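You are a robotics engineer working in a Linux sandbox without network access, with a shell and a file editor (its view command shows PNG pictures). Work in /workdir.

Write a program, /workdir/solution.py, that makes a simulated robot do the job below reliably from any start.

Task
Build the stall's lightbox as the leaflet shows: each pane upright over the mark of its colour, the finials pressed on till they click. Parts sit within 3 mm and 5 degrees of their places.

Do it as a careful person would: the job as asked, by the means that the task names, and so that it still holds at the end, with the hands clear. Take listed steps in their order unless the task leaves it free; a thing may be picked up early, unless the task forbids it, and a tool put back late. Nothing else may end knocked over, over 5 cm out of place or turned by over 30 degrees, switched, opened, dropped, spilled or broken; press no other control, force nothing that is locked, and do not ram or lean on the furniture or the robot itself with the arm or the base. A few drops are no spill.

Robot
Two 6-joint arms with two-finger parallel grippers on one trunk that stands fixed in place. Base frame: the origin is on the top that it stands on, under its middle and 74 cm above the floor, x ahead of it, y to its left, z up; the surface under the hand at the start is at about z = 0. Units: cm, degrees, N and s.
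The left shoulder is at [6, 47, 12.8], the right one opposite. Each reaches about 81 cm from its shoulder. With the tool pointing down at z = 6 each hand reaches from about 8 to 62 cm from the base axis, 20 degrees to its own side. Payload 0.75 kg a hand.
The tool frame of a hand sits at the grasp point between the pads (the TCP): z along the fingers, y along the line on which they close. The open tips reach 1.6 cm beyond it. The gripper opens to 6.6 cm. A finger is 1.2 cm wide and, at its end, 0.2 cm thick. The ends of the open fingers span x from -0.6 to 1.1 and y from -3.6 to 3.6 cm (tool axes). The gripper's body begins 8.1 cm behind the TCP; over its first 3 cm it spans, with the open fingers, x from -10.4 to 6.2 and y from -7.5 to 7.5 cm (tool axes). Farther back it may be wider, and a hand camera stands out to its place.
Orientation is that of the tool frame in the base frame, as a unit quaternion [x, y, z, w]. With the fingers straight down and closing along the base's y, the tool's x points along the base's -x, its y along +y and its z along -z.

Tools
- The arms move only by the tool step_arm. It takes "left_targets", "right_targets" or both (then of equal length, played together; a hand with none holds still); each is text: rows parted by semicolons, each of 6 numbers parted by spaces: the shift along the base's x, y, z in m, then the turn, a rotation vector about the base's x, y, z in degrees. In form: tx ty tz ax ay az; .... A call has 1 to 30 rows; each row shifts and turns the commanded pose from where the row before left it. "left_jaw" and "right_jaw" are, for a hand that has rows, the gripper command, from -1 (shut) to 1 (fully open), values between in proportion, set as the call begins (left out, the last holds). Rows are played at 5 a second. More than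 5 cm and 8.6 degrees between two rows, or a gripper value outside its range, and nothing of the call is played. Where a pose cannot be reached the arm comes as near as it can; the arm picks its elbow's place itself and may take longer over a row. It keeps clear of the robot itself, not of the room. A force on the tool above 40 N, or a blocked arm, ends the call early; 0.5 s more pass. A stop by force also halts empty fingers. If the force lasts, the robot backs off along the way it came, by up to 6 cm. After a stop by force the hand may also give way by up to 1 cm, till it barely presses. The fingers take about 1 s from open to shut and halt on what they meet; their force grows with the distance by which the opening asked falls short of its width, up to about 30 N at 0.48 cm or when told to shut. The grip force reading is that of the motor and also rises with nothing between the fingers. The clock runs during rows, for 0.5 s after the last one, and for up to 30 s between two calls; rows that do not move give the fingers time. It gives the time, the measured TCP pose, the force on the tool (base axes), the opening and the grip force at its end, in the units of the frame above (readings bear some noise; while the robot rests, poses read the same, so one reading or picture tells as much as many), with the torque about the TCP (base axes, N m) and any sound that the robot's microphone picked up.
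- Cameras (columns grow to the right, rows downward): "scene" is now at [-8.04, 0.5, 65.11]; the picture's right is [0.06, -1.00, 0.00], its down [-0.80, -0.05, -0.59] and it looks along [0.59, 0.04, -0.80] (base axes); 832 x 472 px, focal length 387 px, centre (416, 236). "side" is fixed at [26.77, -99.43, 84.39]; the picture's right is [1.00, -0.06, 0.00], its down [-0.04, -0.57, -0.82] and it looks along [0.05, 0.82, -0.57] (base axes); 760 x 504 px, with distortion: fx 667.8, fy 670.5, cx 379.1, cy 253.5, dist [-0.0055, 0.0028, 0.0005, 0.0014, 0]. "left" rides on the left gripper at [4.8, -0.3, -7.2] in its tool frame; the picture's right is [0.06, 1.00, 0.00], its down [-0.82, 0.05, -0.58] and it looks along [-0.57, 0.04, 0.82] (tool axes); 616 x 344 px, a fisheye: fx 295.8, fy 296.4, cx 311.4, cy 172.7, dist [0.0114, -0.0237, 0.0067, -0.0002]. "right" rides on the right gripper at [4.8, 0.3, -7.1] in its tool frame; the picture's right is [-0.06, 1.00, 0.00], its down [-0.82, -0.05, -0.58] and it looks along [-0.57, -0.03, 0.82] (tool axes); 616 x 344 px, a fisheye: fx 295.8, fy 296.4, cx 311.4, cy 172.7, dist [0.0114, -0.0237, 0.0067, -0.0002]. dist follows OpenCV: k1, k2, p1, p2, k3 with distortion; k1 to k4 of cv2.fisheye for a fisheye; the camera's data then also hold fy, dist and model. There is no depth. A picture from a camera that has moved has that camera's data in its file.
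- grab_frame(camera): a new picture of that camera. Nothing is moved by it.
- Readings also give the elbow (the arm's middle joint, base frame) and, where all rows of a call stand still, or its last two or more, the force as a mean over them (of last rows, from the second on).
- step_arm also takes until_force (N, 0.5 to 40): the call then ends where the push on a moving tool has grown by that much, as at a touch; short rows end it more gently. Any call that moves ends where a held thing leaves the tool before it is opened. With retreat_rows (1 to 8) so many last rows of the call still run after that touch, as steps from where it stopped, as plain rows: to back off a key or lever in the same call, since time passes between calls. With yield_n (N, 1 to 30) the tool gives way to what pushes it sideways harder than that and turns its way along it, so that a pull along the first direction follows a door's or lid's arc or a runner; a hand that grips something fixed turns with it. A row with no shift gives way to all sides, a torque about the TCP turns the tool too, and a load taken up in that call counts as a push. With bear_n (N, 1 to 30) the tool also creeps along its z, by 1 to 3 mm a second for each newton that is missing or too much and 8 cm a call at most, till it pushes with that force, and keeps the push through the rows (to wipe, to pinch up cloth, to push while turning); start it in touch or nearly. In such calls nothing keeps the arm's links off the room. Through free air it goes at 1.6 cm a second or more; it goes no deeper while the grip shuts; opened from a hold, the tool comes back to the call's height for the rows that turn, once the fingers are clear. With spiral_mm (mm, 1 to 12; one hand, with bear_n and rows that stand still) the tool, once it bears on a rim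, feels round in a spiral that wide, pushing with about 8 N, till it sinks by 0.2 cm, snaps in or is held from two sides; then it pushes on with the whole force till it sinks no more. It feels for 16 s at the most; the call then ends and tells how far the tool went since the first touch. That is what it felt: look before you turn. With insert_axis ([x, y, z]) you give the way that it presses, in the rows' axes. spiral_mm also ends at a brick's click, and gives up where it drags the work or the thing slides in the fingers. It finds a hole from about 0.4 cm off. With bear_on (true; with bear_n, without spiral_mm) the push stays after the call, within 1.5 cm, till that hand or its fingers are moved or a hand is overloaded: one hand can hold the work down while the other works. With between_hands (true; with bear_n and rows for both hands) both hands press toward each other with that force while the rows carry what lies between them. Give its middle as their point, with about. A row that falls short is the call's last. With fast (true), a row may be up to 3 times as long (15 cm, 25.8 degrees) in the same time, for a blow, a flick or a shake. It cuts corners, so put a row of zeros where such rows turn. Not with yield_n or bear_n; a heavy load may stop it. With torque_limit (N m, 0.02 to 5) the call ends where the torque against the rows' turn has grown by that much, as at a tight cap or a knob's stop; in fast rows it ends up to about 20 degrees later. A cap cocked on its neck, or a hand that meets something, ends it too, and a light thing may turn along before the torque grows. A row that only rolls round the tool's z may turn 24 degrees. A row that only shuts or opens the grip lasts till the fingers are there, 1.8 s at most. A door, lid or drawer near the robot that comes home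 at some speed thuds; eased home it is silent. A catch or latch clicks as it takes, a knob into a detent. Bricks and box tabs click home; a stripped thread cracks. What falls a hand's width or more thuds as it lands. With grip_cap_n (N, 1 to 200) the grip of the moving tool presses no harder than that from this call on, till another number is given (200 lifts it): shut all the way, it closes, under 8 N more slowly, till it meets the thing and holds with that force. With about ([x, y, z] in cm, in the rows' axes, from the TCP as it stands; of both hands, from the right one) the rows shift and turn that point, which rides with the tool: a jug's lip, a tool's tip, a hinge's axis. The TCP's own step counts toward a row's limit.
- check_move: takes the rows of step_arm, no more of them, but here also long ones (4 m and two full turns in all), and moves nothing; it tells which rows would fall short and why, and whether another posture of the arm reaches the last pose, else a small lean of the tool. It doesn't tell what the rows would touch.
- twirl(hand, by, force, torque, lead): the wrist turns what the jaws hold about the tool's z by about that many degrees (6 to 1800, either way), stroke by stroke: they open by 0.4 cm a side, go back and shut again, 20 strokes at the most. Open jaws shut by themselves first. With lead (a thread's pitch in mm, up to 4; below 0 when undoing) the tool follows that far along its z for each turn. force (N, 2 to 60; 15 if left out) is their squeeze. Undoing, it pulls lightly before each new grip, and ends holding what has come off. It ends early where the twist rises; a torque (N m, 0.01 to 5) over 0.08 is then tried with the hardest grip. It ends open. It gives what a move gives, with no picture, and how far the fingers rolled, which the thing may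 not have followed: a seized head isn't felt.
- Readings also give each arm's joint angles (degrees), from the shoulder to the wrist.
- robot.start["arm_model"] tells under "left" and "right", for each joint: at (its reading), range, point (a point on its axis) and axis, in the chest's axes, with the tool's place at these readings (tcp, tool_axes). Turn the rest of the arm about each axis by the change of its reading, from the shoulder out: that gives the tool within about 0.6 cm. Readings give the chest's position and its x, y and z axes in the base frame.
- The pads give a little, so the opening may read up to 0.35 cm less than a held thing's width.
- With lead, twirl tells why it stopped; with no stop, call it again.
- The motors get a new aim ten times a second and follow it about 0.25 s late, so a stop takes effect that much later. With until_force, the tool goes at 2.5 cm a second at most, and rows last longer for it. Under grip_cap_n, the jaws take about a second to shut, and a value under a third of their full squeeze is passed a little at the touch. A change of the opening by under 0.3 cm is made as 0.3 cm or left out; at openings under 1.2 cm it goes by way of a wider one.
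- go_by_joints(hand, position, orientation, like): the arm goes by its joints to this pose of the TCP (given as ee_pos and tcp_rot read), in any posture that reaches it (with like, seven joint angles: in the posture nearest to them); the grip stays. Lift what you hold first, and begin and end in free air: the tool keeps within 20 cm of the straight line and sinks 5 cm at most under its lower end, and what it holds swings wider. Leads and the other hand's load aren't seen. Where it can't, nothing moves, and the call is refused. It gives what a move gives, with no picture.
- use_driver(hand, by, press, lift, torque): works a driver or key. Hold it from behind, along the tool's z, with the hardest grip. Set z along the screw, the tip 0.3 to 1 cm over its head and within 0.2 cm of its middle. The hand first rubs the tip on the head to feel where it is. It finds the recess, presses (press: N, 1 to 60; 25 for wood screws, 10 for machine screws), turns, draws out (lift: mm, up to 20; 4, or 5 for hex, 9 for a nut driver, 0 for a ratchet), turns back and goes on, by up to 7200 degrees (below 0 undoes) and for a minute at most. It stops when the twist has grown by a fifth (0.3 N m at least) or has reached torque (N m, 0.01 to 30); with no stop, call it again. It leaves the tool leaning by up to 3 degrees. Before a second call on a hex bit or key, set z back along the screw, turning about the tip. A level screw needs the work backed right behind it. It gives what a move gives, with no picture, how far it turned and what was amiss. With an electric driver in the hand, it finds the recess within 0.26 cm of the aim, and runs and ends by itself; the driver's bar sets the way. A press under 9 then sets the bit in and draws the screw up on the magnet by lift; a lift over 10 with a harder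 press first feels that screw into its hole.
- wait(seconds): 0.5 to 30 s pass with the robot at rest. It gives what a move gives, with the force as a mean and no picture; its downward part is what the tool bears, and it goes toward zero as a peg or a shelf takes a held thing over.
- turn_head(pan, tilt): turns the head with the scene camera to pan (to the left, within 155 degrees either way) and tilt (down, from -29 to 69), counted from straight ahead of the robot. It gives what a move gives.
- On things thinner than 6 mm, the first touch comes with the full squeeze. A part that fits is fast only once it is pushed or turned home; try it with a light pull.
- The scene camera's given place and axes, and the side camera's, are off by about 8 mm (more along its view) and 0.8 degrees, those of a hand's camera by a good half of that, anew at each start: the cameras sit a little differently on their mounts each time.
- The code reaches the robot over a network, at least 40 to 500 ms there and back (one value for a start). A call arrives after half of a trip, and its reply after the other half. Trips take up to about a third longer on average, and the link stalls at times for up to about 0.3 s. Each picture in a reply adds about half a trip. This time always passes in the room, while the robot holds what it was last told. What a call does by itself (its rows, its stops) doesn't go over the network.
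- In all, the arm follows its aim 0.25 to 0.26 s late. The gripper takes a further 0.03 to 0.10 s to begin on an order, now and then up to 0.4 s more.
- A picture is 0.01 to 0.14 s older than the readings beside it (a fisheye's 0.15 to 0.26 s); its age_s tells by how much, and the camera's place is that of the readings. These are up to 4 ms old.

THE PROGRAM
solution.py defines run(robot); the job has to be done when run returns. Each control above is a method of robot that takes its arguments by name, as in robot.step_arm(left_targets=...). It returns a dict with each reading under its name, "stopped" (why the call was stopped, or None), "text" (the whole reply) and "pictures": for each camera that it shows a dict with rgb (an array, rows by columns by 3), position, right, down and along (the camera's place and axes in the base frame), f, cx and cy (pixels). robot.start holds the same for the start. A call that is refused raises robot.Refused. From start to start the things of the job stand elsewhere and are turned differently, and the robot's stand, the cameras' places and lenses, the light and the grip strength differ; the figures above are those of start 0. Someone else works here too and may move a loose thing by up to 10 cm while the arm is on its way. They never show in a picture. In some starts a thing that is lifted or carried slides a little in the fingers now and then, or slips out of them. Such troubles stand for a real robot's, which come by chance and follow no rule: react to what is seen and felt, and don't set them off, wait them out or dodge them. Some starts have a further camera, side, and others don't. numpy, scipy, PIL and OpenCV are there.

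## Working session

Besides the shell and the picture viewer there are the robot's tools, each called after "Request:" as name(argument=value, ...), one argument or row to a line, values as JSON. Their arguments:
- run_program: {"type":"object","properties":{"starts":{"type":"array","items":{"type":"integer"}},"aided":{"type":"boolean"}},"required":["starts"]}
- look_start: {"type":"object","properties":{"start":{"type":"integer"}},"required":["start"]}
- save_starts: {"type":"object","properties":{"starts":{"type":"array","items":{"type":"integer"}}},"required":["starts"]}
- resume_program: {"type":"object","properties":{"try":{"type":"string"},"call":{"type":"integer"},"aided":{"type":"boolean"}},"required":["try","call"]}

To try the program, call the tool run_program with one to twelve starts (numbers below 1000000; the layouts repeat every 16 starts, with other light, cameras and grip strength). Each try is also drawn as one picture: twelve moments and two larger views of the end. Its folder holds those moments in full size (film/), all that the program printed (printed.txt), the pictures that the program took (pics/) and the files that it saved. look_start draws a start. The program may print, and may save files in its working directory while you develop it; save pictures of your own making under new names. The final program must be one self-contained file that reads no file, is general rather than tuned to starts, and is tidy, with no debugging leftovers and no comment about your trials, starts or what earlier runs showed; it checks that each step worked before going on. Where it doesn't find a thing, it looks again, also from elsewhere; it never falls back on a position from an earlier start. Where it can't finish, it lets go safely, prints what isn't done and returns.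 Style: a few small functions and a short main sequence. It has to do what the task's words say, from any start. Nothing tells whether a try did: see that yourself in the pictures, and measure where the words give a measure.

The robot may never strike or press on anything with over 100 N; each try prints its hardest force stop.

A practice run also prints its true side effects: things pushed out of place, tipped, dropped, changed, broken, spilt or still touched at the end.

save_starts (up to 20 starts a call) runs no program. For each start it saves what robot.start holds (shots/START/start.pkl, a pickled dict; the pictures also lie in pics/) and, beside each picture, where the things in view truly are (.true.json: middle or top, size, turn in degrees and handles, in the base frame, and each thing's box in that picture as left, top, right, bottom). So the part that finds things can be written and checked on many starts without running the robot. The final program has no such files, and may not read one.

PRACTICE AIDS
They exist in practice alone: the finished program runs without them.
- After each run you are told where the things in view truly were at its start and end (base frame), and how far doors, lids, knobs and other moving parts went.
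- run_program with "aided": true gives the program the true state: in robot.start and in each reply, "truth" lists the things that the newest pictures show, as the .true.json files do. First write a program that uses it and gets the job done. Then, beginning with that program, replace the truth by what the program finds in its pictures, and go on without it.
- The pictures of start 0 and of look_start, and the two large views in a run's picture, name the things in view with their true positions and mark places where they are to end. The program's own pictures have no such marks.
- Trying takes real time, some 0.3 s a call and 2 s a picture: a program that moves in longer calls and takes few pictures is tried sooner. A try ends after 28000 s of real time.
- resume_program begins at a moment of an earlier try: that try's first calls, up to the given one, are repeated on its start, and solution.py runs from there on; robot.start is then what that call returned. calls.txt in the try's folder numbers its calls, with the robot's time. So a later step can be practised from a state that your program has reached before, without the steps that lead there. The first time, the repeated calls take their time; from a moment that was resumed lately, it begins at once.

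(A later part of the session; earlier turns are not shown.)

Request:
run_program(
  starts=[96,99,101,106,108,109],
)

```text
start 96: the program ran to its end; ended at 1185 s after 603 calls; force stops 0; side effects: none; picture: runs/035_start96/film.png
truly, at the start (base frame, cm): green lightbox pane middle [46.5, -30.5, 7.1], turned -90.0 degrees; orange lightbox pane middle [35.0, -30.5, 7.1], turned -90.0 degrees; yellow lightbox pane middle [35.0, -17.0, 7.1], turned -90.0 degrees; pink lightbox pane middle [46.5, -17.0, 7.1], turned -90.0 degrees; grooved post middle [45.3, 35.0, 9.0], turned 180.0 degrees; grooved post middle [45.3, 29.0, 9.0], turned 90.0 degrees; grooved post middle [45.3, 23.0, 9.0], turned 180.0 degrees; grooved post middle [45.3, 17.0, 9.0], turned 90.0 degrees; battery candle middle [24.9, -13.4, 4.2], turned -102.0 degrees; lightbox roof middle [32.4, 33.0, 3.5], turned 78.0 degrees; brass finial middle [30.4, -9.0, 1.6], turned 132.0 degrees; brass finial middle [22.4, 9.6, 1.6], turned 58.0 degrees; brass finial middle [28.8, -21.8, 1.6], turned 16.0 degrees; brass finial middle [30.0, -27.1, 1.6], turned -136.0 degrees; lightbox plinth middle [36.8, 2.0, 2.8], turned -90.0 degrees; lightbox board middle [36.8, 2.0, 1.5], turned -90.0 degrees
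truly, at the end (base frame, cm): green lightbox pane middle [31.3, 2.1, 10.1], turned -90.0 degrees; orange lightbox pane middle [36.7, -3.5, 10.1], turned 180.0 degrees; yellow lightbox pane middle [42.3, 2.0, 10.1], turned -90.0 degrees; pink lightbox pane middle [12.8, -4.5, 0.2], turned -139.0 degrees; grooved post middle [42.3, 7.5, 10.3], turned 180.0 degrees; grooved post middle [31.3, 7.5, 10.3], turned -90.0 degrees; grooved post middle [31.3, -3.5, 10.3], turned -1.0 degrees; grooved post middle [42.3, -3.5, 10.3], turned 89.0 degrees; battery candle middle [36.7, 2.1, 7.2], turned -45.0 degrees; lightbox roof middle [32.4, 33.0, 3.5], turned 78.0 degrees; brass finial middle [30.4, -9.0, 1.6], turned 132.0 degrees; brass finial middle [22.4, 9.6, 1.6], turned 58.0 degrees; brass finial middle [28.8, -21.8, 1.6], turned 16.0 degrees; brass finial middle [30.0, -27.1, 1.6], turned -136.0 degrees; orange t-shirt middle [33.7, -50.8, 3.2], its own corners (two of the hem, then the upper outer ends) [[33.3, -42.9, 0.1], [34.1, -50.1, 0.1], [23.9, -55.7, 0.1], [41.4, -45.3, 0.1]], the middle of its top edge [31.4, -59.2, 0.5], 20% lying open
Setback: the grooves of a post cannot be made out.
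Setback: the grooves of a post cannot be made out.
Setback: the pink pane has shifted in the fingers.
Setback: the left arm was stopped: stopped in row 19 (left hand): the held thing left the tool; the commanded pose is now the measured one.
Setback: the pink pane cannot be taken.
Setback: the pink pane cannot be taken.
Setback: the pink pane cannot be taken.
Setback: the pink pane cannot be taken.
Setback: the pink pane cannot be taken.
Setback: the pink pane cannot be taken.
Setback: the pink pane cannot be taken.
Setback: the pink pane cannot be taken.
Setback: the pink pane cannot be taken.
Setback: the pink pane cannot be taken.
Setback: the pink pane cannot be taken.
Setback: the pink pane cannot be taken.
Setback: the pink pane cannot be taken.
Setback: the pink pane cannot be taken.
Setback: the pink pane cannot be taken.
Setback: the pink pane cannot be taken.
Setback: the pink pane cannot be taken.
Gave up: a pane could not be put in. Not in place: 1 x roof. Not in place: 1 x pane. Not in place: 4 x finial.

start 99: the program ran to its end; ended at 1622 s after 870 calls; force stops 0; side effects: none; picture: runs/035_start99/film.png
truly, at the start (base frame, cm): green lightbox pane middle [46.5, -30.5, 7.1], turned -90.0 degrees; orange lightbox pane middle [35.0, -30.5, 7.1], turned -90.0 degrees; yellow lightbox pane middle [35.0, -17.0, 7.1], turned -90.0 degrees; pink lightbox pane middle [46.5, -17.0, 7.1], turned -90.0 degrees; grooved post middle [45.3, 35.0, 9.0], turned -180.0 degrees; grooved post middle [45.3, 29.0, 9.0], turned 90.0 degrees; grooved post middle [45.3, 23.0, 9.0], turned -180.0 degrees; grooved post middle [45.3, 17.0, 9.0], turned 90.0 degrees; battery candle middle [18.8, 21.1, 3.4], turned 165.0 degrees; lightbox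 roof middle [30.8, 31.0, 3.5], turned -90.0 degrees; brass finial middle [26.4, 6.4, 1.6], turned -106.0 degrees; brass finial middle [26.4, -0.3, 1.6], turned -149.0 degrees; brass finial middle [29.6, -33.4, 1.6], turned -76.0 degrees; brass finial middle [25.2, -26.2, 1.6], turned -170.0 degrees; lightbox plinth middle [36.8, 2.0, 2.8], turned -90.0 degrees; lightbox board middle [36.8, 2.0, 1.5], turned -90.0 degrees
truly, at the end (base frame, cm): green lightbox pane middle [31.3, 2.0, 10.1], turned -90.0 degrees; orange lightbox pane middle [36.9, -3.5, 10.1], turned -180.0 degrees; yellow lightbox pane middle [42.3, 2.1, 10.1], turned -90.0 degrees; pink lightbox pane middle [36.8, 7.4, 10.1], turned 0.0 degrees; grooved post middle [42.3, 7.5, 10.3], turned -180.0 degrees; grooved post middle [31.3, 7.5, 10.3], turned -90.0 degrees; grooved post middle [31.3, -3.5, 10.3], turned 0.0 degrees; grooved post middle [42.3, -3.4, 10.3], turned 90.0 degrees; battery candle middle [36.7, 2.1, 7.2], turned 65.0 degrees; lightbox roof middle [36.8, 2.1, 19.2], turned 180.0 degrees; brass finial middle [42.3, 7.5, 18.6], turned 0.0 degrees; brass finial middle [31.3, 7.5, 18.6], turned -3.0 degrees; brass finial middle [31.3, -3.5, 18.6], turned -177.0 degrees; brass finial middle [42.3, -3.4, 18.6], turned 179.0 degrees; orange t-shirt middle [33.7, -50.8, 3.2], its own corners (two of the hem, then the upper outer ends) [[33.3, -42.9, 0.1], [34.1, -50.1, 0.1], [23.9, -55.7, 0.1], [41.4, -45.3, 0.1]], the middle of its top edge [31.4, -59.2, 0.5], 20% lying open
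Setback: the finial is not quite where it seemed to be.
The lightbox is built.

start 101: the program ran to its end; ended at 1215 s after 609 calls; force stops 0; side effects: none; picture: runs/035_start101/film.png
truly, at the start (base frame, cm): green lightbox pane middle [46.5, -25.5, 7.1], turned -90.0 degrees; orange lightbox pane middle [35.0, -25.5, 7.1], turned -90.0 degrees; yellow lightbox pane middle [35.0, -12.0, 7.1], turned -90.0 degrees; pink lightbox pane middle [46.5, -12.0, 7.1], turned -90.0 degrees; grooved post middle [45.3, 40.0, 9.0], turned 180.0 degrees; grooved post middle [45.3, 34.0, 9.0], turned 90.0 degrees; grooved post middle [45.3, 28.0, 9.0], turned 180.0 degrees; grooved post middle [45.3, 22.0, 9.0], turned 90.0 degrees; battery candle middle [23.7, 1.0, 4.2], turned -124.0 degrees; lightbox roof middle [31.7, 33.0, 3.5], turned 32.0 degrees; brass finial middle [31.2, -6.7, 1.6], turned -105.0 degrees; brass finial middle [18.1, 0.6, 0.8], turned -13.0 degrees; brass finial middle [30.3, -23.8, 1.6], turned -52.0 degrees; brass finial middle [25.3, -20.6, 1.6], turned -149.0 degrees; lightbox plinth middle [36.8, 7.0, 2.8], turned -90.0 degrees; lightbox board middle [36.8, 7.0, 1.5], turned -90.0 degrees
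truly, at the end (base frame, cm): green lightbox pane middle [31.3, 7.0, 10.1], turned -91.0 degrees; orange lightbox pane middle [36.9, 1.5, 10.1], turned -180.0 degrees; yellow lightbox pane middle [42.3, 7.1, 10.1], turned -90.0 degrees; pink lightbox pane middle [61.0, -24.2, 0.2], turned -169.0 degrees; grooved post middle [42.3, 12.5, 10.3], turned 180.0 degrees; grooved post middle [31.3, 12.5, 10.3], turned -90.0 degrees; grooved post middle [31.3, 1.5, 10.3], turned 0.0 degrees; grooved post middle [42.3, 1.5, 10.3], turned 90.0 degrees; battery candle middle [36.8, 7.1, 7.2], turned 162.0 degrees; lightbox roof middle [31.7, 33.0, 3.5], turned 32.0 degrees; brass finial middle [31.2, -6.7, 1.6], turned -105.0 degrees; brass finial middle [18.1, 0.6, 0.8], turned -13.0 degrees; brass finial middle [30.3, -23.8, 1.6], turned -52.0 degrees; brass finial middle [25.3, -20.6, 1.6], turned -149.0 degrees; orange t-shirt middle [33.7, -45.8, 3.2], its own corners (two of the hem, then the upper outer ends) [[33.3, -37.9, 0.1], [34.1, -45.1, 0.1], [23.9, -50.7, 0.1], [41.4, -40.3, 0.1]], the middle of its top edge [31.4, -54.2, 0.5], 20% lying open
Setback: the post cannot be made out in the fingers.
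Setback: the post cannot be made out in the fingers.
Setback: the post cannot be made out in the fingers.
Setback: the right arm was stopped: stopped in row 10 (right hand): the held thing left the tool; the commanded pose is now the measured one.
Setback: the pink pane cannot be taken.
Setback: the pink pane cannot be taken.
Setback: the pink pane cannot be taken.
Setback: the pink pane cannot be taken.
Setback: the pink pane cannot be taken.
Setback: the pink pane cannot be taken.
Setback: the pink pane cannot be taken.
Setback: the pink pane cannot be taken.
Setback: the pink pane cannot be taken.
Setback: the pink pane cannot be taken.
Setback: the pink pane cannot be taken.
Setback: the pink pane cannot be taken.
Setback: the pink pane cannot be taken.
Setback: the pink pane cannot be taken.
Setback: the pink pane cannot be taken.
Setback: the pink pane cannot be taken.
Setback: the pink pane cannot be taken.
Setback: the pink pane cannot be taken.
Setback: the pink pane cannot be taken.
Gave up: a pane could not be put in. Not in place: 1 x roof. Not in place: 1 x pane. Not in place: 4 x finial.

start 106: the program ran to its end; ended at 1672 s after 861 calls; force stops 0; side effects: none; picture: runs/035_start106/film.png
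truly, at the start (base frame, cm): green lightbox pane middle [46.5, -30.5, 7.1], turned -90.0 degrees; orange lightbox pane middle [35.0, -30.5, 7.1], turned -90.0 degrees; yellow lightbox pane middle [35.0, -17.0, 7.1], turned -90.0 degrees; pink lightbox pane middle [46.5, -17.0, 7.1], turned -90.0 degrees; grooved post middle [45.3, 35.0, 9.0], turned 180.0 degrees; grooved post middle [45.3, 29.0, 9.0], turned 90.0 degrees; grooved post middle [45.3, 23.0, 9.0], turned 180.0 degrees; grooved post middle [45.3, 17.0, 9.0], turned 90.0 degrees; battery candle middle [18.4, -0.9, 3.7], turned 77.0 degrees; lightbox roof middle [30.8, 36.5, 3.5], turned -118.0 degrees; brass finial middle [26.5, -1.5, 1.6], turned 149.0 degrees; brass finial middle [26.6, 3.4, 1.6], turned 26.0 degrees; brass finial middle [26.5, -36.2, 1.6], turned 149.0 degrees; brass finial middle [16.3, -24.7, 0.8], turned -101.0 degrees; lightbox plinth middle [36.8, 2.0, 2.8], turned -90.0 degrees; lightbox board middle [36.8, 2.0, 1.5], turned -90.0 degrees
truly, at the end (base frame, cm): green lightbox pane middle [31.3, 2.0, 10.1], turned -90.0 degrees; orange lightbox pane middle [36.8, -3.5, 10.1], turned 180.0 degrees; yellow lightbox pane middle [42.3, 2.0, 10.1], turned -90.0 degrees; pink lightbox pane middle [36.8, 7.5, 10.1], turned 0.0 degrees; grooved post middle [42.3, 7.5, 10.3], turned -179.0 degrees; grooved post middle [31.3, 7.5, 10.3], turned -92.0 degrees; grooved post middle [31.3, -3.5, 10.3], turned 0.0 degrees; grooved post middle [42.3, -3.5, 10.3], turned 90.0 degrees; battery candle middle [36.8, 2.0, 7.2], turned 57.0 degrees; lightbox roof middle [36.9, 2.0, 19.2], turned -90.0 degrees; brass finial middle [31.3, -3.5, 18.6], turned -170.0 degrees; brass finial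 middle [31.3, 7.5, 18.6], turned -6.0 degrees; brass finial middle [42.3, 7.5, 18.6], turned -138.0 degrees; brass finial middle [42.3, -3.4, 18.6], turned 164.0 degrees; orange t-shirt middle [33.7, -50.8, 3.2], its own corners (two of the hem, then the upper outer ends) [[33.3, -42.9, 0.1], [34.1, -50.1, 0.1], [23.9, -55.7, 0.1], [41.4, -45.3, 0.1]], the middle of its top edge [31.4, -59.2, 0.5], 20% lying open
Setback: the green pane has shifted in the fingers.
Setback: the left arm was stopped: stopped in row 8 (left hand): the held thing left the tool; the commanded pose is now the measured one.
Setback: the finial is not where it was.
Setback: the finial is not quite where it seemed to be.
The lightbox is built.

start 108: the program ran to its end; ended at 1625 s after 736 calls; force stops 0; side effects: none; picture: runs/035_start108/film.png
truly, at the start (base frame, cm): green lightbox pane middle [46.5, -35.5, 7.1], turned -90.0 degrees; orange lightbox pane middle [35.0, -35.5, 7.1], turned -90.0 degrees; yellow lightbox pane middle [35.0, -22.0, 7.1], turned -90.0 degrees; pink lightbox pane middle [46.5, -22.0, 7.1], turned -90.0 degrees; grooved post middle [45.3, 30.0, 9.0], turned 180.0 degrees; grooved post middle [45.3, 24.0, 9.0], turned 90.0 degrees; grooved post middle [45.3, 18.0, 9.0], turned 180.0 degrees; grooved post middle [45.3, 12.0, 9.0], turned 90.0 degrees; battery candle middle [18.3, 14.4, 3.7], turned -96.0 degrees; lightbox roof middle [30.8, 26.0, 3.5], turned -90.0 degrees; brass finial middle [15.2, -14.2, 0.8], turned 154.0 degrees; brass finial middle [25.6, -7.2, 1.6], turned -52.0 degrees; brass finial middle [19.6, -28.9, 0.8], turned 40.0 degrees; brass finial middle [31.8, -30.2, 1.6], turned 64.0 degrees; lightbox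 plinth middle [36.8, -3.0, 2.8], turned -90.0 degrees; lightbox board middle [36.8, -3.0, 1.5], turned -90.0 degrees
truly, at the end (base frame, cm): green lightbox pane middle [31.3, -3.0, 10.1], turned -90.0 degrees; orange lightbox pane middle [36.8, -8.5, 10.1], turned 180.0 degrees; yellow lightbox pane middle [42.3, -3.0, 10.1], turned -90.0 degrees; pink lightbox pane middle [36.8, 2.5, 10.1], turned 179.0 degrees; grooved post middle [42.3, -8.5, 10.3], turned 90.0 degrees; grooved post middle [42.3, 2.5, 10.3], turned -180.0 degrees; grooved post middle [31.3, 2.5, 10.3], turned -90.0 degrees; grooved post middle [31.3, -8.5, 10.3], turned 0.0 degrees; battery candle middle [36.8, -3.1, 7.2], turned -41.0 degrees; lightbox roof middle [36.9, -3.0, 19.2], turned 180.0 degrees; brass finial middle [42.3, -8.5, 18.6], turned -179.0 degrees; brass finial middle [42.3, 2.5, 18.6], turned 133.0 degrees; brass finial middle [31.3, 2.5, 18.6], turned -170.0 degrees; brass finial middle [31.3, -8.5, 18.6], turned -171.0 degrees; orange t-shirt middle [33.7, -55.8, 3.2], its own corners (two of the hem, then the upper outer ends) [[33.3, -47.9, 0.1], [34.1, -55.1, 0.1], [23.9, -60.7, 0.1], [41.4, -50.3, 0.1]], the middle of its top edge [31.4, -64.2, 0.5], 20% lying open
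Setback: the finial cannot be taken.
Setback: the finial is not quite where it seemed to be.
The lightbox is built.

start 109: the program ran to its end; ended at 1686 s after 812 calls; force stops 4, the hardest at 56 N; side effects: none; picture: runs/035_start109/film.png
truly, at the start (base frame, cm): green lightbox pane middle [46.5, -35.5, 7.1], turned -90.0 degrees; orange lightbox pane middle [35.0, -35.5, 7.1], turned -90.0 degrees; yellow lightbox pane middle [35.0, -22.0, 7.1], turned -90.0 degrees; pink lightbox pane middle [46.5, -22.0, 7.1], turned -90.0 degrees; grooved post middle [45.3, 30.0, 9.0], turned -180.0 degrees; grooved post middle [45.3, 24.0, 9.0], turned 90.0 degrees; grooved post middle [45.3, 18.0, 9.0], turned -180.0 degrees; grooved post middle [45.3, 12.0, 9.0], turned 90.0 degrees; battery candle middle [21.5, -7.0, 4.2], turned 79.0 degrees; lightbox roof middle [32.7, 35.8, 3.5], turned 59.0 degrees; brass finial middle [21.8, -12.7, 1.6], turned -18.0 degrees; brass finial middle [14.1, -25.3, 0.8], turned -143.0 degrees; brass finial middle [28.1, -39.6, 1.6], turned -2.0 degrees; brass finial middle [19.3, -28.5, 0.8], turned 32.0 degrees; lightbox plinth middle [36.8, -3.0, 2.8], turned -90.0 degrees; lightbox board middle [36.8, -3.0, 1.5], turned -90.0 degrees
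truly, at the end (base frame, cm): green lightbox pane middle [31.2, -3.0, 10.1], turned -90.0 degrees; orange lightbox pane middle [36.8, -8.4, 10.1], turned -180.0 degrees; yellow lightbox pane middle [42.4, -3.0, 10.1], turned -90.0 degrees; pink lightbox pane middle [36.8, 2.6, 10.1], turned -180.0 degrees; grooved post middle [42.3, 2.5, 10.3], turned -180.0 degrees; grooved post middle [31.3, -8.5, 10.3], turned 0.0 degrees; grooved post middle [42.3, -8.5, 10.3], turned 88.0 degrees; grooved post middle [31.3, 2.5, 10.3], turned -91.0 degrees; battery candle middle [36.9, -3.1, 7.2], turned 37.0 degrees; lightbox roof middle [36.8, -2.9, 19.2], turned 90.0 degrees; brass finial middle [42.3, 2.5, 18.6], turned 12.0 degrees; brass finial middle [42.3, -8.5, 18.6], turned 177.0 degrees; brass finial middle [31.3, 2.5, 18.6], turned 99.0 degrees; brass finial middle [31.3, -8.5, 18.6], turned -171.0 degrees; orange t-shirt middle [33.7, -55.8, 3.2], its own corners (two of the hem, then the upper outer ends) [[33.3, -47.9, 0.1], [34.1, -55.1, 0.1], [23.9, -60.7, 0.1], [41.4, -50.3, 0.1]], the middle of its top edge [31.4, -64.2, 0.5], 20% lying open
Setback: the yellow pane has shifted in the fingers.
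Setback: the finial is not where it was.
Setback: the right arm was stopped: stopped in row 3 (right hand): the force on the tool passed its limit at 44 N (the readings are from after the stop); the commanded pose is now the measured one.
The lightbox is built.
```

View /workdir/runs/035_start96/film.png

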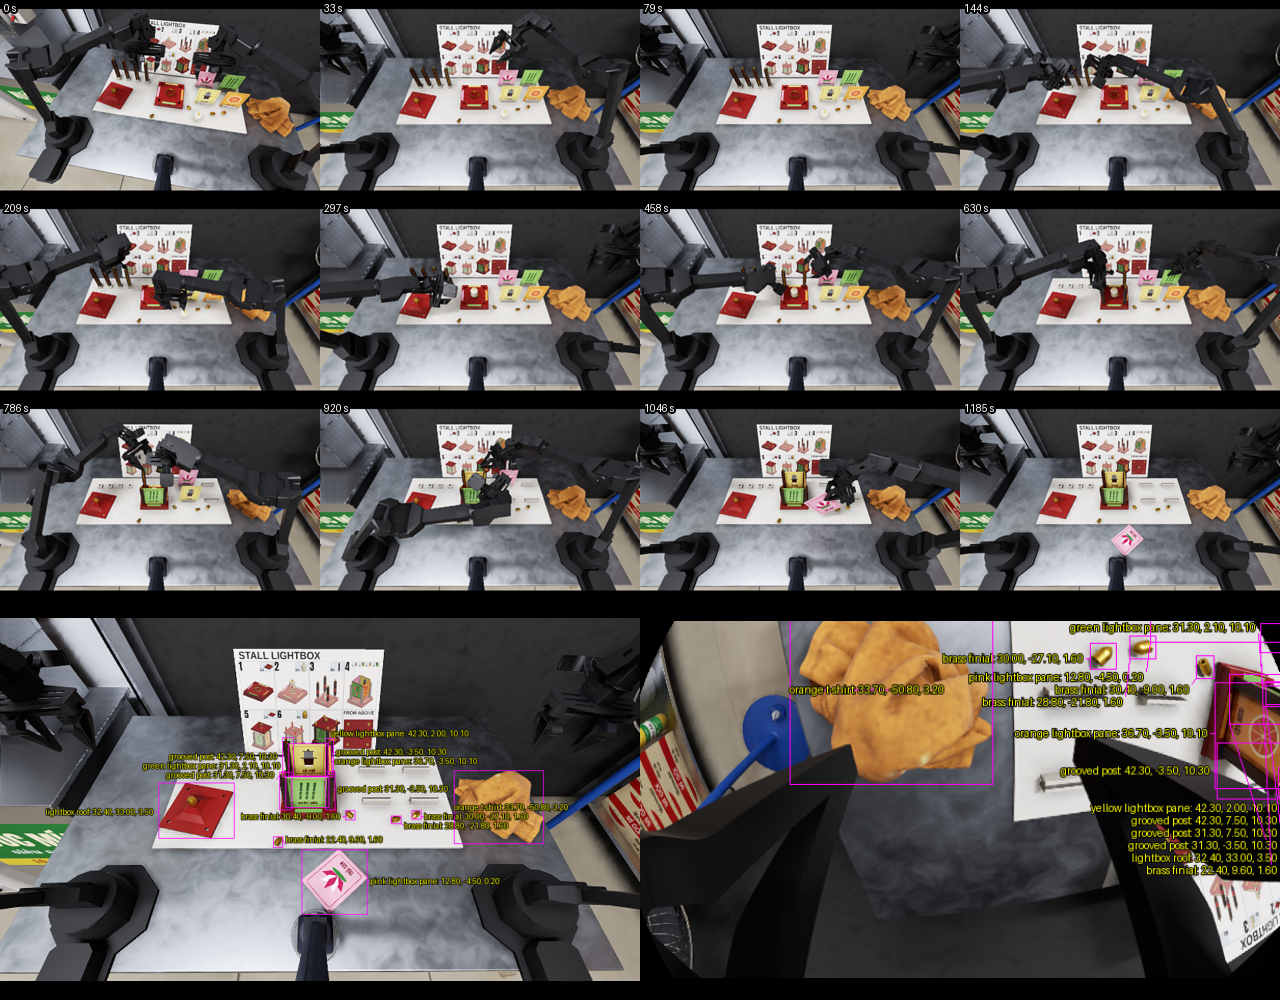

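View /workdir/runs/035_start101/film.png

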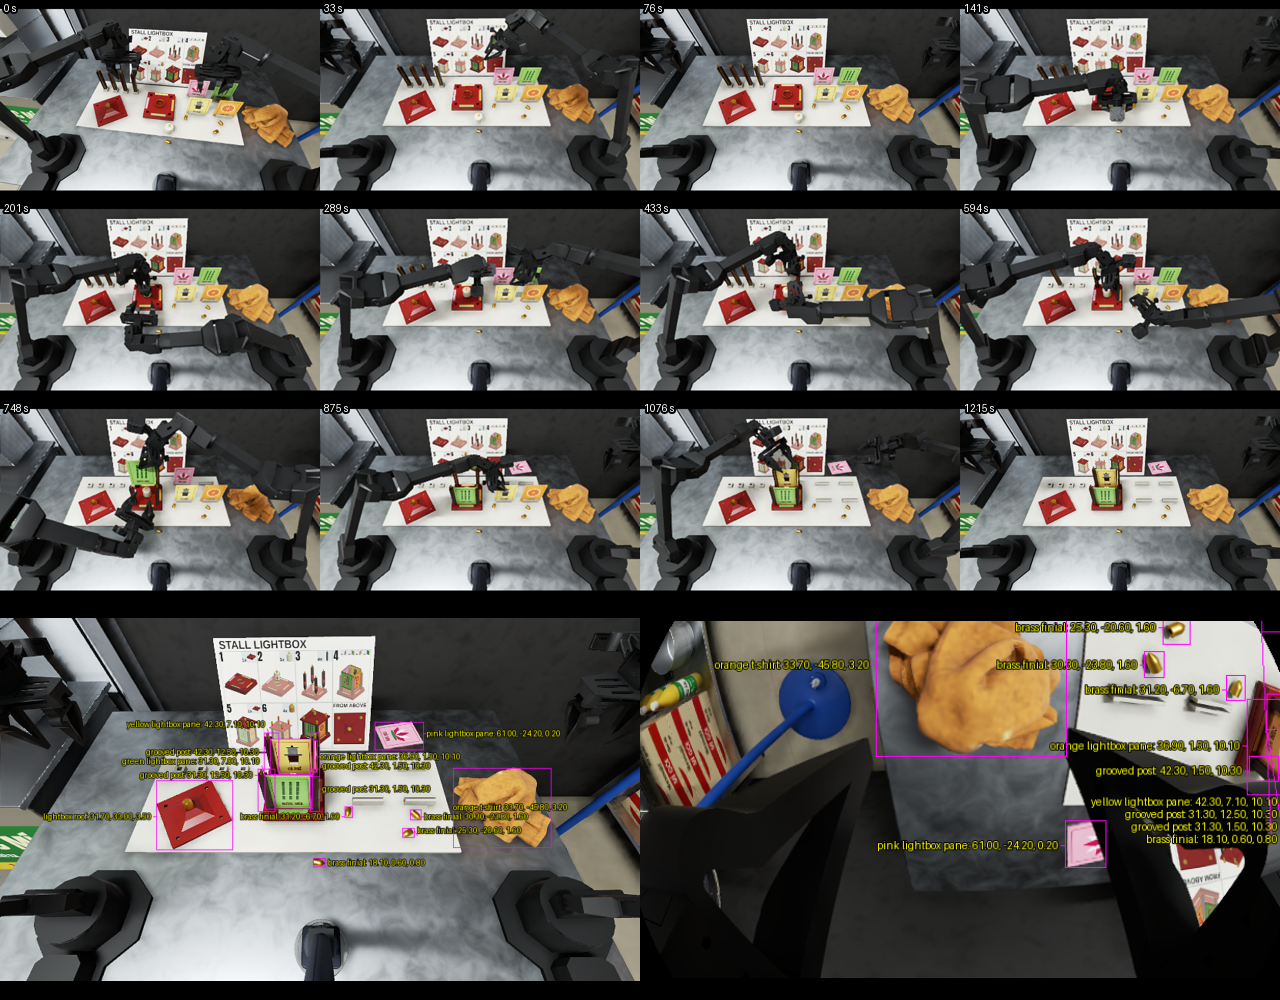

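```bash
cd /workdir; ls runs/035_start96 runs/035_start96/film; ls runs/035_start96/pics | wc -l; grep -n "left the tool" runs/035_start96/calls.txt runs/035_start101/calls.txt runs/035_start106/calls.txt| cut -c1-400; head -5 runs/035_start96/calls.txt | cut -c1-300
```

```text
runs/035_start96:
calls.txt
film
film.png
pics
printed.txt
solution.py

runs/035_start96/film:
00_0s.png
01_33s.png
02_79s.png
03_144s.png
04_209s.png
05_297s.png
06_458s.png
07_630s.png
08_786s.png
09_920s.png
10_1046s.png
11_1185s.png
392
1 3.2 s step_arm
2 6.4 s step_arm
3 7.6 s turn_head
4 7.7 s grab_frame
5 11.0 s step_arm
```

```bash
cd /workdir; cat src/a_geom.py src/b_arm.py src/c_parts.py
```

```text
"""Builds the stall lightbox: candle, posts, panes, roof, finials.

Units are cm and degrees. Poses are 4x4 matrices in the plinth's frame: its origin is on the
table under the plinth's middle, its axes run along the plinth's sides. The plinth also serves
as the target on which both arms and their cameras are calibrated.
"""
import collections
import contextlib
import copy
import functools
import itertools

import cv2
import numpy as np
from scipy.ndimage import gaussian_filter1d
from scipy.optimize import least_squares
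from scipy.spatial import KDTree
from scipy.spatial.distance import cdist
from scipy.spatial.transform import Rotation

X, Y, Z = np.eye(3)
inv, norm = np.linalg.inv, np.linalg.norm


class Trouble(Exception):
    """A step did not work out."""


# ---------------------------------------------------------------- geometry

def shift(x=0.0, y=0.0, z=0.0):
    T = np.eye(4)
    T[:3, 3] = x, y, z
    return T


def turn(axis, degrees):
    """Turn about axis 0, 1 or 2; an array of angles gives an array of poses."""
    a = np.radians(degrees)
    T = np.zeros(np.shape(a) + (4, 4)) + np.eye(4)
    i, j = (axis + 1) % 3, (axis + 2) % 3
    T[..., i, i] = T[..., j, j] = np.cos(a)
    T[..., j, i], T[..., i, j] = np.sin(a), -np.sin(a)
    return T


def nudge(v):
    """Pose from a shift and a rotation vector in degrees; rows of them give an array of poses."""
    v = np.array(v, float)
    T = np.zeros(v.shape[:-1] + (4, 4)) + np.eye(4)
    T[..., :3, :3], T[..., :3, 3] = Rotation.from_rotvec(v[..., 3:], degrees=True).as_matrix(), v[..., :3]
    return T


def unnudge(T):
    return np.r_[T[:3, 3], Rotation.from_matrix(T[:3, :3]).as_rotvec(degrees=True)]


def gap_between(A, B):
    """Shift and turn, in the outer axes, that take pose A to pose B."""
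    return np.r_[B[:3, 3] - A[:3, 3], unnudge(B @ inv(A))[3:]]


def moved(T, v):
    """Pose T shifted, and turned about its own origin, in the outer axes."""
    return shift(*T[:3, 3]) @ nudge(v) @ shift(*-T[:3, 3]) @ T


def apply(T, points):
    """Points moved by a pose, or by each of an array of poses."""
    return np.asarray(points, float) @ np.swapaxes(T[..., :3, :3], -1, -2) + (T[:3, 3] if T.ndim == 2 else T[:, None, :3, 3])


def unit(v):
    return v / (norm(v, axis=-1, keepdims=True) + 1e-12)


def angle(a, b):
    return np.degrees(np.arccos(np.clip(unit(a) @ unit(b), -1, 1)))


def heading(v):
    return np.degrees(np.arctan2(v[1], v[0]))


def box_distance(points, boxes):
    """Distances of points (..., 3) from boxes, each a pose and three half sizes: (..., boxes)."""
    T = np.array([b[0] for b in boxes])
    local = (points @ np.hstack(T[:, :3, :3])).reshape(points.shape[:-1] + (-1, 3))
    out = np.abs(local - np.einsum('bi,bij->bj', T[:, :3, 3], T[:, :3, :3])) - [b[1] for b in boxes]
    return norm(np.maximum(out, 0), axis=-1) + np.minimum(out.max(-1), 0)


DOWN = turn(1, 180)


# ---------------------------------------------------------------- the arms

SIDES = {'left': 1, 'right': -1}
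SHOULDER = (6.0, 47.0, 12.8)
CRANK, UPPER_ARM, FOREARM, HAND = 5.955, 30.0, 30.0, 20.0
JOINT_RANGE = np.array([[-100, 120], [-70, 66], [22, 165], [-165, 165], [16, 121], [-168, 168]])
# By how many degrees each joint lags behind its aim.
FRICTION = np.array([0.33, 0.68, 0.45, 0.2, 0.12, 0.28])
# The largest miss of the tool, as a shift and a turn, that is put down to its sag.
LEARNABLE = np.r_[[0.8] * 3, [1.5] * 3]
OPEN, PAD = 6.6, 0.35
# Spheres (x, y, z, radius) that cover the links.
UPPER_ARM_BALLS = np.array([[1.5, 0, z, 4.5] for z in (10, 17, 24, 30)])
FOREARM_BALLS = np.array([[0, 0, z, 3.8] for z in (0, 5, 10, 15, 20, 25)])
ARM_BALLS = len(UPPER_ARM_BALLS) + len(FOREARM_BALLS)
# The same in the tool frame: rail, motor and wrist, camera, bracket.
HAND_BALLS = np.array([[x, y, -9.9, 1.9] for x in (-1.3, 1.3) for y in (-5.7, -3, 0, 3, 5.7)]
                      + [[0, 0, z, 3.8] for z in (-13, -16.5, -20)]
                      + [[5.2, 0, -8.2, 1.7], [3.6, 0, -10.5, 1.5], [-4.5, 0, -12.5, 2.4]]
                      + [[-7.9, y, z, 2.6] for y in (-0.8, 0.8) for z in (-10.7, -12.6)])
# The same for one finger, with y counted from its pad.
FINGER_BALLS = np.array([[0, 0.15, 1.1, 0.5], [0, 0.3, 0.3, 0.6], [0.3, 0.5, -0.8, 0.7], [-0.3, 0.5, -0.8, 0.7],
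                         [0.6, 0.8, -2.2, 0.9], [-0.6, 0.8, -2.2, 0.9], [1.1, 1.2, -4, 1.2],
                         [-1.1, 1.2, -4, 1.2], [1.3, 1.6, -6.4, 1.7], [-1.3, 1.6, -6.4, 1.7]]) + [PAD, 0, 0, 0]
# How far joint zeros, the camera's mount and the arm's foot may be off.
CALIBRATION_SPREAD = np.r_[1.2, 1, 1, 2.5, 1.5, 1.5, [0.5] * 3, [0.5] * 3, 2, 1.5, 0.2, 0.3, 0.3, 1]


def links(side, q):
    """Poses of the shoulder, the elbow and the tool in the base frame, for one or many postures."""
    q = np.moveaxis(np.asarray(q, float), -1, 0)
    shoulder = shift(SHOULDER[0], side * SHOULDER[1], SHOULDER[2]) @ turn(2, -side * q[0]) @ turn(1, q[1])
    elbow = shoulder @ shift(CRANK, 0, UPPER_ARM) @ turn(1, q[2])
    wrist = elbow @ shift(z=FOREARM) @ turn(2, -side * q[3]) @ turn(1, q[4]) @ turn(2, -side * q[5])
    return shoulder, elbow, wrist @ shift(z=HAND)


def joints(side, T):
    """The elbow-up postures for tool poses in the base frame; NaN where they are out of reach."""
    w = T[..., :3, 3] - HAND * T[..., :3, 2] - np.multiply(SHOULDER, (1, side, 1))
    x, y, z = np.moveaxis(w, -1, 0)
    upper, kink = np.hypot(CRANK, UPPER_ARM), np.arctan2(CRANK, UPPER_ARM)
    cos = (x * x + y * y + z * z - upper ** 2 - FOREARM ** 2) / (2 * upper * FOREARM)
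    bend = np.arccos(np.where(np.abs(cos) <= 1, cos, np.nan))
    swing = np.arctan2(y, x)
    lean = np.arctan2(np.hypot(x, y), z) - np.arctan2(FOREARM * np.sin(bend), upper + FOREARM * cos)
    W = turn(1, -np.degrees(lean + bend)) @ turn(2, -np.degrees(swing)) @ T
    return np.degrees(np.stack([-side * swing, lean - kink, bend + kink, -side * np.arctan2(W[..., 1, 2], W[..., 0, 2]),
                                np.arccos(np.clip(W[..., 2, 2], -1, 1)),
                                -side * np.arctan2(W[..., 2, 1], -W[..., 2, 0])], -1))


def slack(q):
    """Degrees left to the nearest joint limit; those of a nearly straight elbow give little reach and count less.

    The wrist also has to keep off the axis round which the shoulder swings.
    """
    spare = np.minimum((q - JOINT_RANGE[:, 0]) * [1, 1, 0.3, 1, 1, 1], JOINT_RANGE[:, 1] - q)
    lean, bend = np.radians(q[..., 1]), np.radians(q[..., 2])
    off_axis = UPPER_ARM * np.sin(lean) + CRANK * np.cos(lean) + FOREARM * np.sin(lean + bend)
    return np.nan_to_num(np.minimum(spare.min(-1), 2 * (off_axis - 8)), nan=-99)


def read_pose(reply, name):
    T = shift(*reply[name + '_ee_pos'])
    T[:3, :3] = Rotation.from_quat(reply[name + '_tcp_rot']).as_matrix()
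    return T


def camera_pose(picture):
    T = shift(*picture['position'])
    T[:3, :3] = Rotation.from_matrix(np.column_stack([picture[k] for k in ('right', 'down', 'along')])).as_matrix()
    return T


def hand_balls(gap):
    finger = FINGER_BALLS + [0, gap / 2, 0, 0]
    return np.vstack([finger, finger * [1, -1, 1, 1], HAND_BALLS])


class Arm:
    """One arm: its calibrated kinematics, its commanded and measured joints, and what it holds."""

    def __init__(self, robot, name):
        self.robot, self.name, self.side = robot, name, SIDES[name]
        self.held, self.grip, self.open_view, self.partner = None, None, None, None
        self.at_work, self.clicks = False, 0
        self.read(robot.start)
        self.aim, self.bias, self.base = self.q, np.zeros(6), np.eye(4)
        self.nominal_mount = inv(read_pose(robot.start, name)) @ camera_pose(robot.start['pictures'][name])
        self.error = np.zeros(18)
        self.sightings, self.finger_sightings = [], []

    def read(self, reply):
        told = np.array(reply[self.name + '_joint angles'])[[0, 1, 3, 4, 5, 6]]
        fine = joints(self.side, read_pose(reply, self.name))
        self.q = fine if np.abs(fine - told).max() < 1 else told
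        self.gap = reply[self.name + '_finger_gap']
        self.force = np.array(reply[self.name + '_force'])
        if self.held:
            self.held.pose = self.tool() @ self.grip

    def foot(self, error=None):
        return nudge((self.error if error is None else error)[12:]) @ self.base

    def pedestal(self):
        return self.foot() @ shift(SHOULDER[0], self.side * SHOULDER[1], 10), np.array([7, 7, 10])

    def mount(self, error=None):
        return self.nominal_mount @ nudge((self.error if error is None else error)[6:12])

    def tool(self, q=None, error=None):
        q, error = self.q if q is None else q, self.error if error is None else error
        return self.foot(error) @ links(self.side, q + error[:6])[2]

    def posture(self, T):
        return joints(self.side, inv(self.foot()) @ T) - self.error[:6]

    def balls(self, q, gap=None, load=None):
        """Centres (postures, n, 3) and radii (n) of spheres that cover the arm and a load."""
        hand = np.vstack([hand_balls(self.gap if gap is None else gap)] + ([] if load is None else [load]))
        sets, poses = (UPPER_ARM_BALLS, FOREARM_BALLS, hand), links(self.side, np.atleast_2d(q) + self.error[:6])
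        centres = [apply(self.foot() @ T, b[:, :3]) for T, b in zip(poses, sets)]
        return np.concatenate(centres, 1), np.vstack(sets)[:, 3]

    def play(self, postures, opening=None, **options):
        """Sends postures as rows, one after the other."""
        if (slack(np.array(postures)) < -3).any():
            raise Trouble('a pose is out of the %s arm\'s reach' % self.name)
        lead_in = np.linspace(self.aim, postures[0], int(np.abs(postures[0] - self.aim).sum() / 4) + 1, endpoint=False)
        plan = np.vstack([lead_in, postures])
        poses = links(self.side, plan)[2]
        rows = [' '.join('%.7f' % v for v in gap_between(a, b) / [100, 100, 100, 1, 1, 1])
                for a, b in zip(poses, poses[1:])]
        if opening is not None:
            options[self.name + '_jaw'] = float(np.clip(2 * opening / OPEN - 1, -1, 1))
        for i in range(0, len(rows), 30):
            try:
                reply = self.robot.step_arm(**{self.name + '_targets': '; '.join(rows[i:i + 30])}, **options)
            except self.robot.Refused as refusal:
                self.aim = plan[i]
                raise Trouble('a move was refused: %s' % refusal)
            self.read(reply)
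            self.partner.read(reply)
            sounds = reply['text'].partition('heard')[2]
            self.clicks += sounds.count('snap') + sounds.count('click') - sounds.count('pop')
            if reply['stopped'] or np.abs(self.q - plan[min(i + 30, len(rows))]).max() > 3 and 'out of reach' in reply['text']:
                self.aim = self.q
                raise Trouble('the %s arm was stopped: %s' % (self.name, reply['stopped'] or 'out of reach'))
        self.aim = np.array(postures[-1], float)

    def follow(self, corners, speed=1.0, **options):
        """Moves through postures along straight lines in joint space, easing in and out."""
        corners = np.vstack([self.aim, corners])
        dense = np.vstack([np.linspace(a, b, 40, endpoint=False) for a, b in zip(corners, corners[1:])] + [corners[-1]])
        T = links(self.side, dense)[2]
        turned = np.degrees(norm(np.diff(T[:, :3, :3], axis=0), axis=(1, 2))) / np.sqrt(2)
        cost = np.max([norm(np.diff(T[:, :3, 3], axis=0), axis=1) / 3.5, turned / 6.4,
                       np.abs(np.diff(dense, axis=0)).max(1) / 9], axis=0)
        way = np.r_[0, np.cumsum(cost + 1e-9)] / speed
        steps = np.r_[0.5, np.ones(max(0, int(np.ceil(way[-1] - 1)))), 0.5]
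        marks = np.cumsum(steps) / steps.sum() * way[-1]
        self.play(np.column_stack([np.interp(marks, way, column) for column in dense.T]), **options)
        lag = 0.7 * FRICTION * np.clip((corners[-1] - corners[-2]) / 2, -1, 1)
        self.bias = gap_between(self.tool(), self.tool(self.aim - lag))

    def creep(self, T, learn=0.6, **options):
        """Moves the tool along a straight line, aiming off by its bias and leading each joint by its friction.

        In free air, `learn` is the share of the miss at the end that is added to the bias.
        """
        start = self.tool()
        v = gap_between(start, T)
        rows = int(np.ceil(max(2, norm(v[:3]) / 0.8 + 1.5, norm(v[3:]) / 3)))
        shares = np.linspace(0, 1, rows + 1)
        path = self.posture(np.array([moved(moved(start, v * s), self.bias) for s in shares + 0.3 * shares * (1 - shares)]))
        way = np.clip(np.diff(path, axis=0) * rows / 0.12, -1, 1)
        self.play(path[1:] + FRICTION * way, **options)
        self.bias = self.bias + learn * np.clip(gap_between(self.tool(), T), -LEARNABLE, LEARNABLE)

    def settle(self, T, held=np.eye(4), within=0.07):
        """Creeps till the tool, or a point that rides with it, stands over its goal."""
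        for _ in range(4):
            self.creep(T)
            miss = gap_between(self.tool() @ held, T @ held)
            if norm(miss[:3] * [1, 1, 0.5]) < within:
                return

    def jaws(self, opening):
        self.play([self.aim] * int(2 + abs(opening - self.gap)), opening)


# ---------------------------------------------------------------- the kit

BOARD_TOP, PLINTH_TOP = 0.8, 3.9
BOARD_HALF, PLINTH_HALF, PITCH = (16.0, 40.0), 7.4, 5.45
TENON, POST_BODY, PIN, ROOF_PLATE = 1.6, 12.6, 1.9, 0.8
PANE_SIZE = (0.4, 10.0, 12.5)
EAVES = PLINTH_TOP + POST_BODY
COLOURS = ('pink', 'yellow', 'orange', 'green')
WIDTH = {'candle': 3.8, 'post': 1.8, 'pane': 0.4, 'roof': 2.05, 'finial': 1.7}


def block(x, y, z0, z1, at=(0, 0)):
    """A box with half sizes x and y that reaches from z0 to z1."""
    return shift(at[0], at[1], (z0 + z1) / 2), np.array([x, y, (z1 - z0) / 2])


# A part's origin is the middle of its foot, with z up when it is in place.
BLOCKS = {
    'candle': [block(1.8, 1.8, 0, 4.6), block(0.5, 0.5, 4.6, 6.7)],
    'post': [block(0.9, 0.9, TENON, TENON + POST_BODY), block(0.57, 0.57, 0, TENON),
             block(0.3, 0.3, TENON + POST_BODY, TENON + POST_BODY + PIN)],
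    'pane': [block(PANE_SIZE[0] / 2, PANE_SIZE[1] / 2, 0, PANE_SIZE[2])],
    'roof': [block(7.5, 7.5, 0, ROOF_PLATE), block(3.8, 3.8, ROOF_PLATE, 1.6), block(2.2, 2.2, 1.6, 3.0),
             block(0.9, 0.9, 3.0, 5.4)],
    'finial': [block(0.8, 0.8, 0, 2.6)],
}


def cuboid(box):
    return apply(box[0], np.array(list(itertools.product((-1, 1), repeat=3))) * box[1])


def lathe(*profile):
    """Vertices of a round solid from pairs of radius and height."""
    return np.vstack([(turn(2, np.arange(20) * 18.0) @ [r, 0, z, 1])[:, :3] for r, z in profile])


# The convex solids whose outlines are looked for, with their paint.
SOLIDS = {
    'candle': [(lathe((1.9, 0), (1.9, 4.5)), 'wax'), (lathe((0.3, 4.7), (0.57, 5.3), (0.47, 5.9), (0.08, 6.7)), 'flame')],
    'post': [(cuboid(BLOCKS['post'][0]), 'wood'), (cuboid(BLOCKS['post'][1]), 'wood'),
             (lathe((0.35, 14.2), (0.35, 15.75), (0.17, 16.1)), 'brass')],
    'pane': [(cuboid(BLOCKS['pane'][0]), None)],
    'roof': [(cuboid(block(7.45, 7.45, 0, 0.7)), 'red'), (lathe((1.03, 3.0), (1.03, 4.4), (0.7, 5.4)), 'brass')],
    'finial': [(lathe((0.85, 0), (0.85, 1.6), (0.55, 2.15), (0.12, 2.6)), 'brass')],
}


class Part:
    def __init__(self, kind, pose, colour=None):
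        self.kind, self.pose, self.colour = kind, pose, colour
        self.placed = self.examined = self.clicked = False
        self.origin, self.tries = pose, 0
        self.spread = np.r_[0.5, 0.5, 0.1, 1, 1, 3]

    def edges(self, view):
        boxes = self.boxes() + self.holder()
        return [(*silhouette(view, self.pose, vertices), paint or self.colour, boxes[:k] + boxes[k + 1:])
                for k, (vertices, paint) in enumerate(SOLIDS[self.kind])]

    def __str__(self):
        return '%s %s' % (self.colour, self.kind) if self.kind == 'pane' else self.kind

    def boxes(self):
        return [(self.pose @ T, half) for T, half in BLOCKS[self.kind]]

    def holder(self):
        """A list with the box in which a post or a pane stands, if it is upright on the board."""
        if self.kind not in HOLDERS or self.pose[2, 2] < 0.9 or self.pose[2, 3] > BOARD_TOP + 0.8:
            return []
        T, half = HOLDERS[self.kind]
        return [(shift(*self.middle[:2], BOARD_TOP) @ turn(2, heading(self.pose[:, 0])) @ T, half)]

    @property
    def middle(self):
        return self.boxes()[0][0][:3, 3]

    def balls(self, grip):
        """Spheres that cover the part, in the frame of a tool that holds it with that grip."""
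        rows = []
        for T, half in BLOCKS[self.kind]:
            r = np.clip(half.min(), 0.7, 1.8)
            axes = [np.linspace(-1, 1, int(np.ceil(h / r / 1.2))) * (h - r) if h > 1.2 * r else [0] for h in half]
            rows += [np.r_[apply(grip @ T, p), r] for p in itertools.product(*axes)]
        return np.array(rows)


FLOOR = [block(100, 150, -10, 0), block(*BOARD_HALF, 0, BOARD_TOP)]
FURNITURE = [block(7.8, 7.8, 0, PLINTH_TOP),
             (shift(17, 0, 0) @ turn(1, 32) @ shift(3, 0, 16), np.array([3, 24, 16])),
             block(5, 150, 0, 120, (40, 0)), block(13, 11, 0, 9, (-2, -54))]
MAST = shift(0, 0, 0) @ turn(1, -9) @ shift(z=35), np.array([4, 4, 35])
HOLDERS = {'post': block(1.25, 1.25, 0, 1.9), 'pane': block(1.0, 3.9, 0, 2.0)}
# Room that is kept free as long as it is not known where the parts stand.
UNKNOWN = block(BOARD_HALF[0], BOARD_HALF[1], 0, 17.2)
QUARTERS = turn(2, np.arange(4) * 90.0)
CORNERS = QUARTERS @ shift(-PITCH, -PITCH, PLINTH_TOP - TENON)
```

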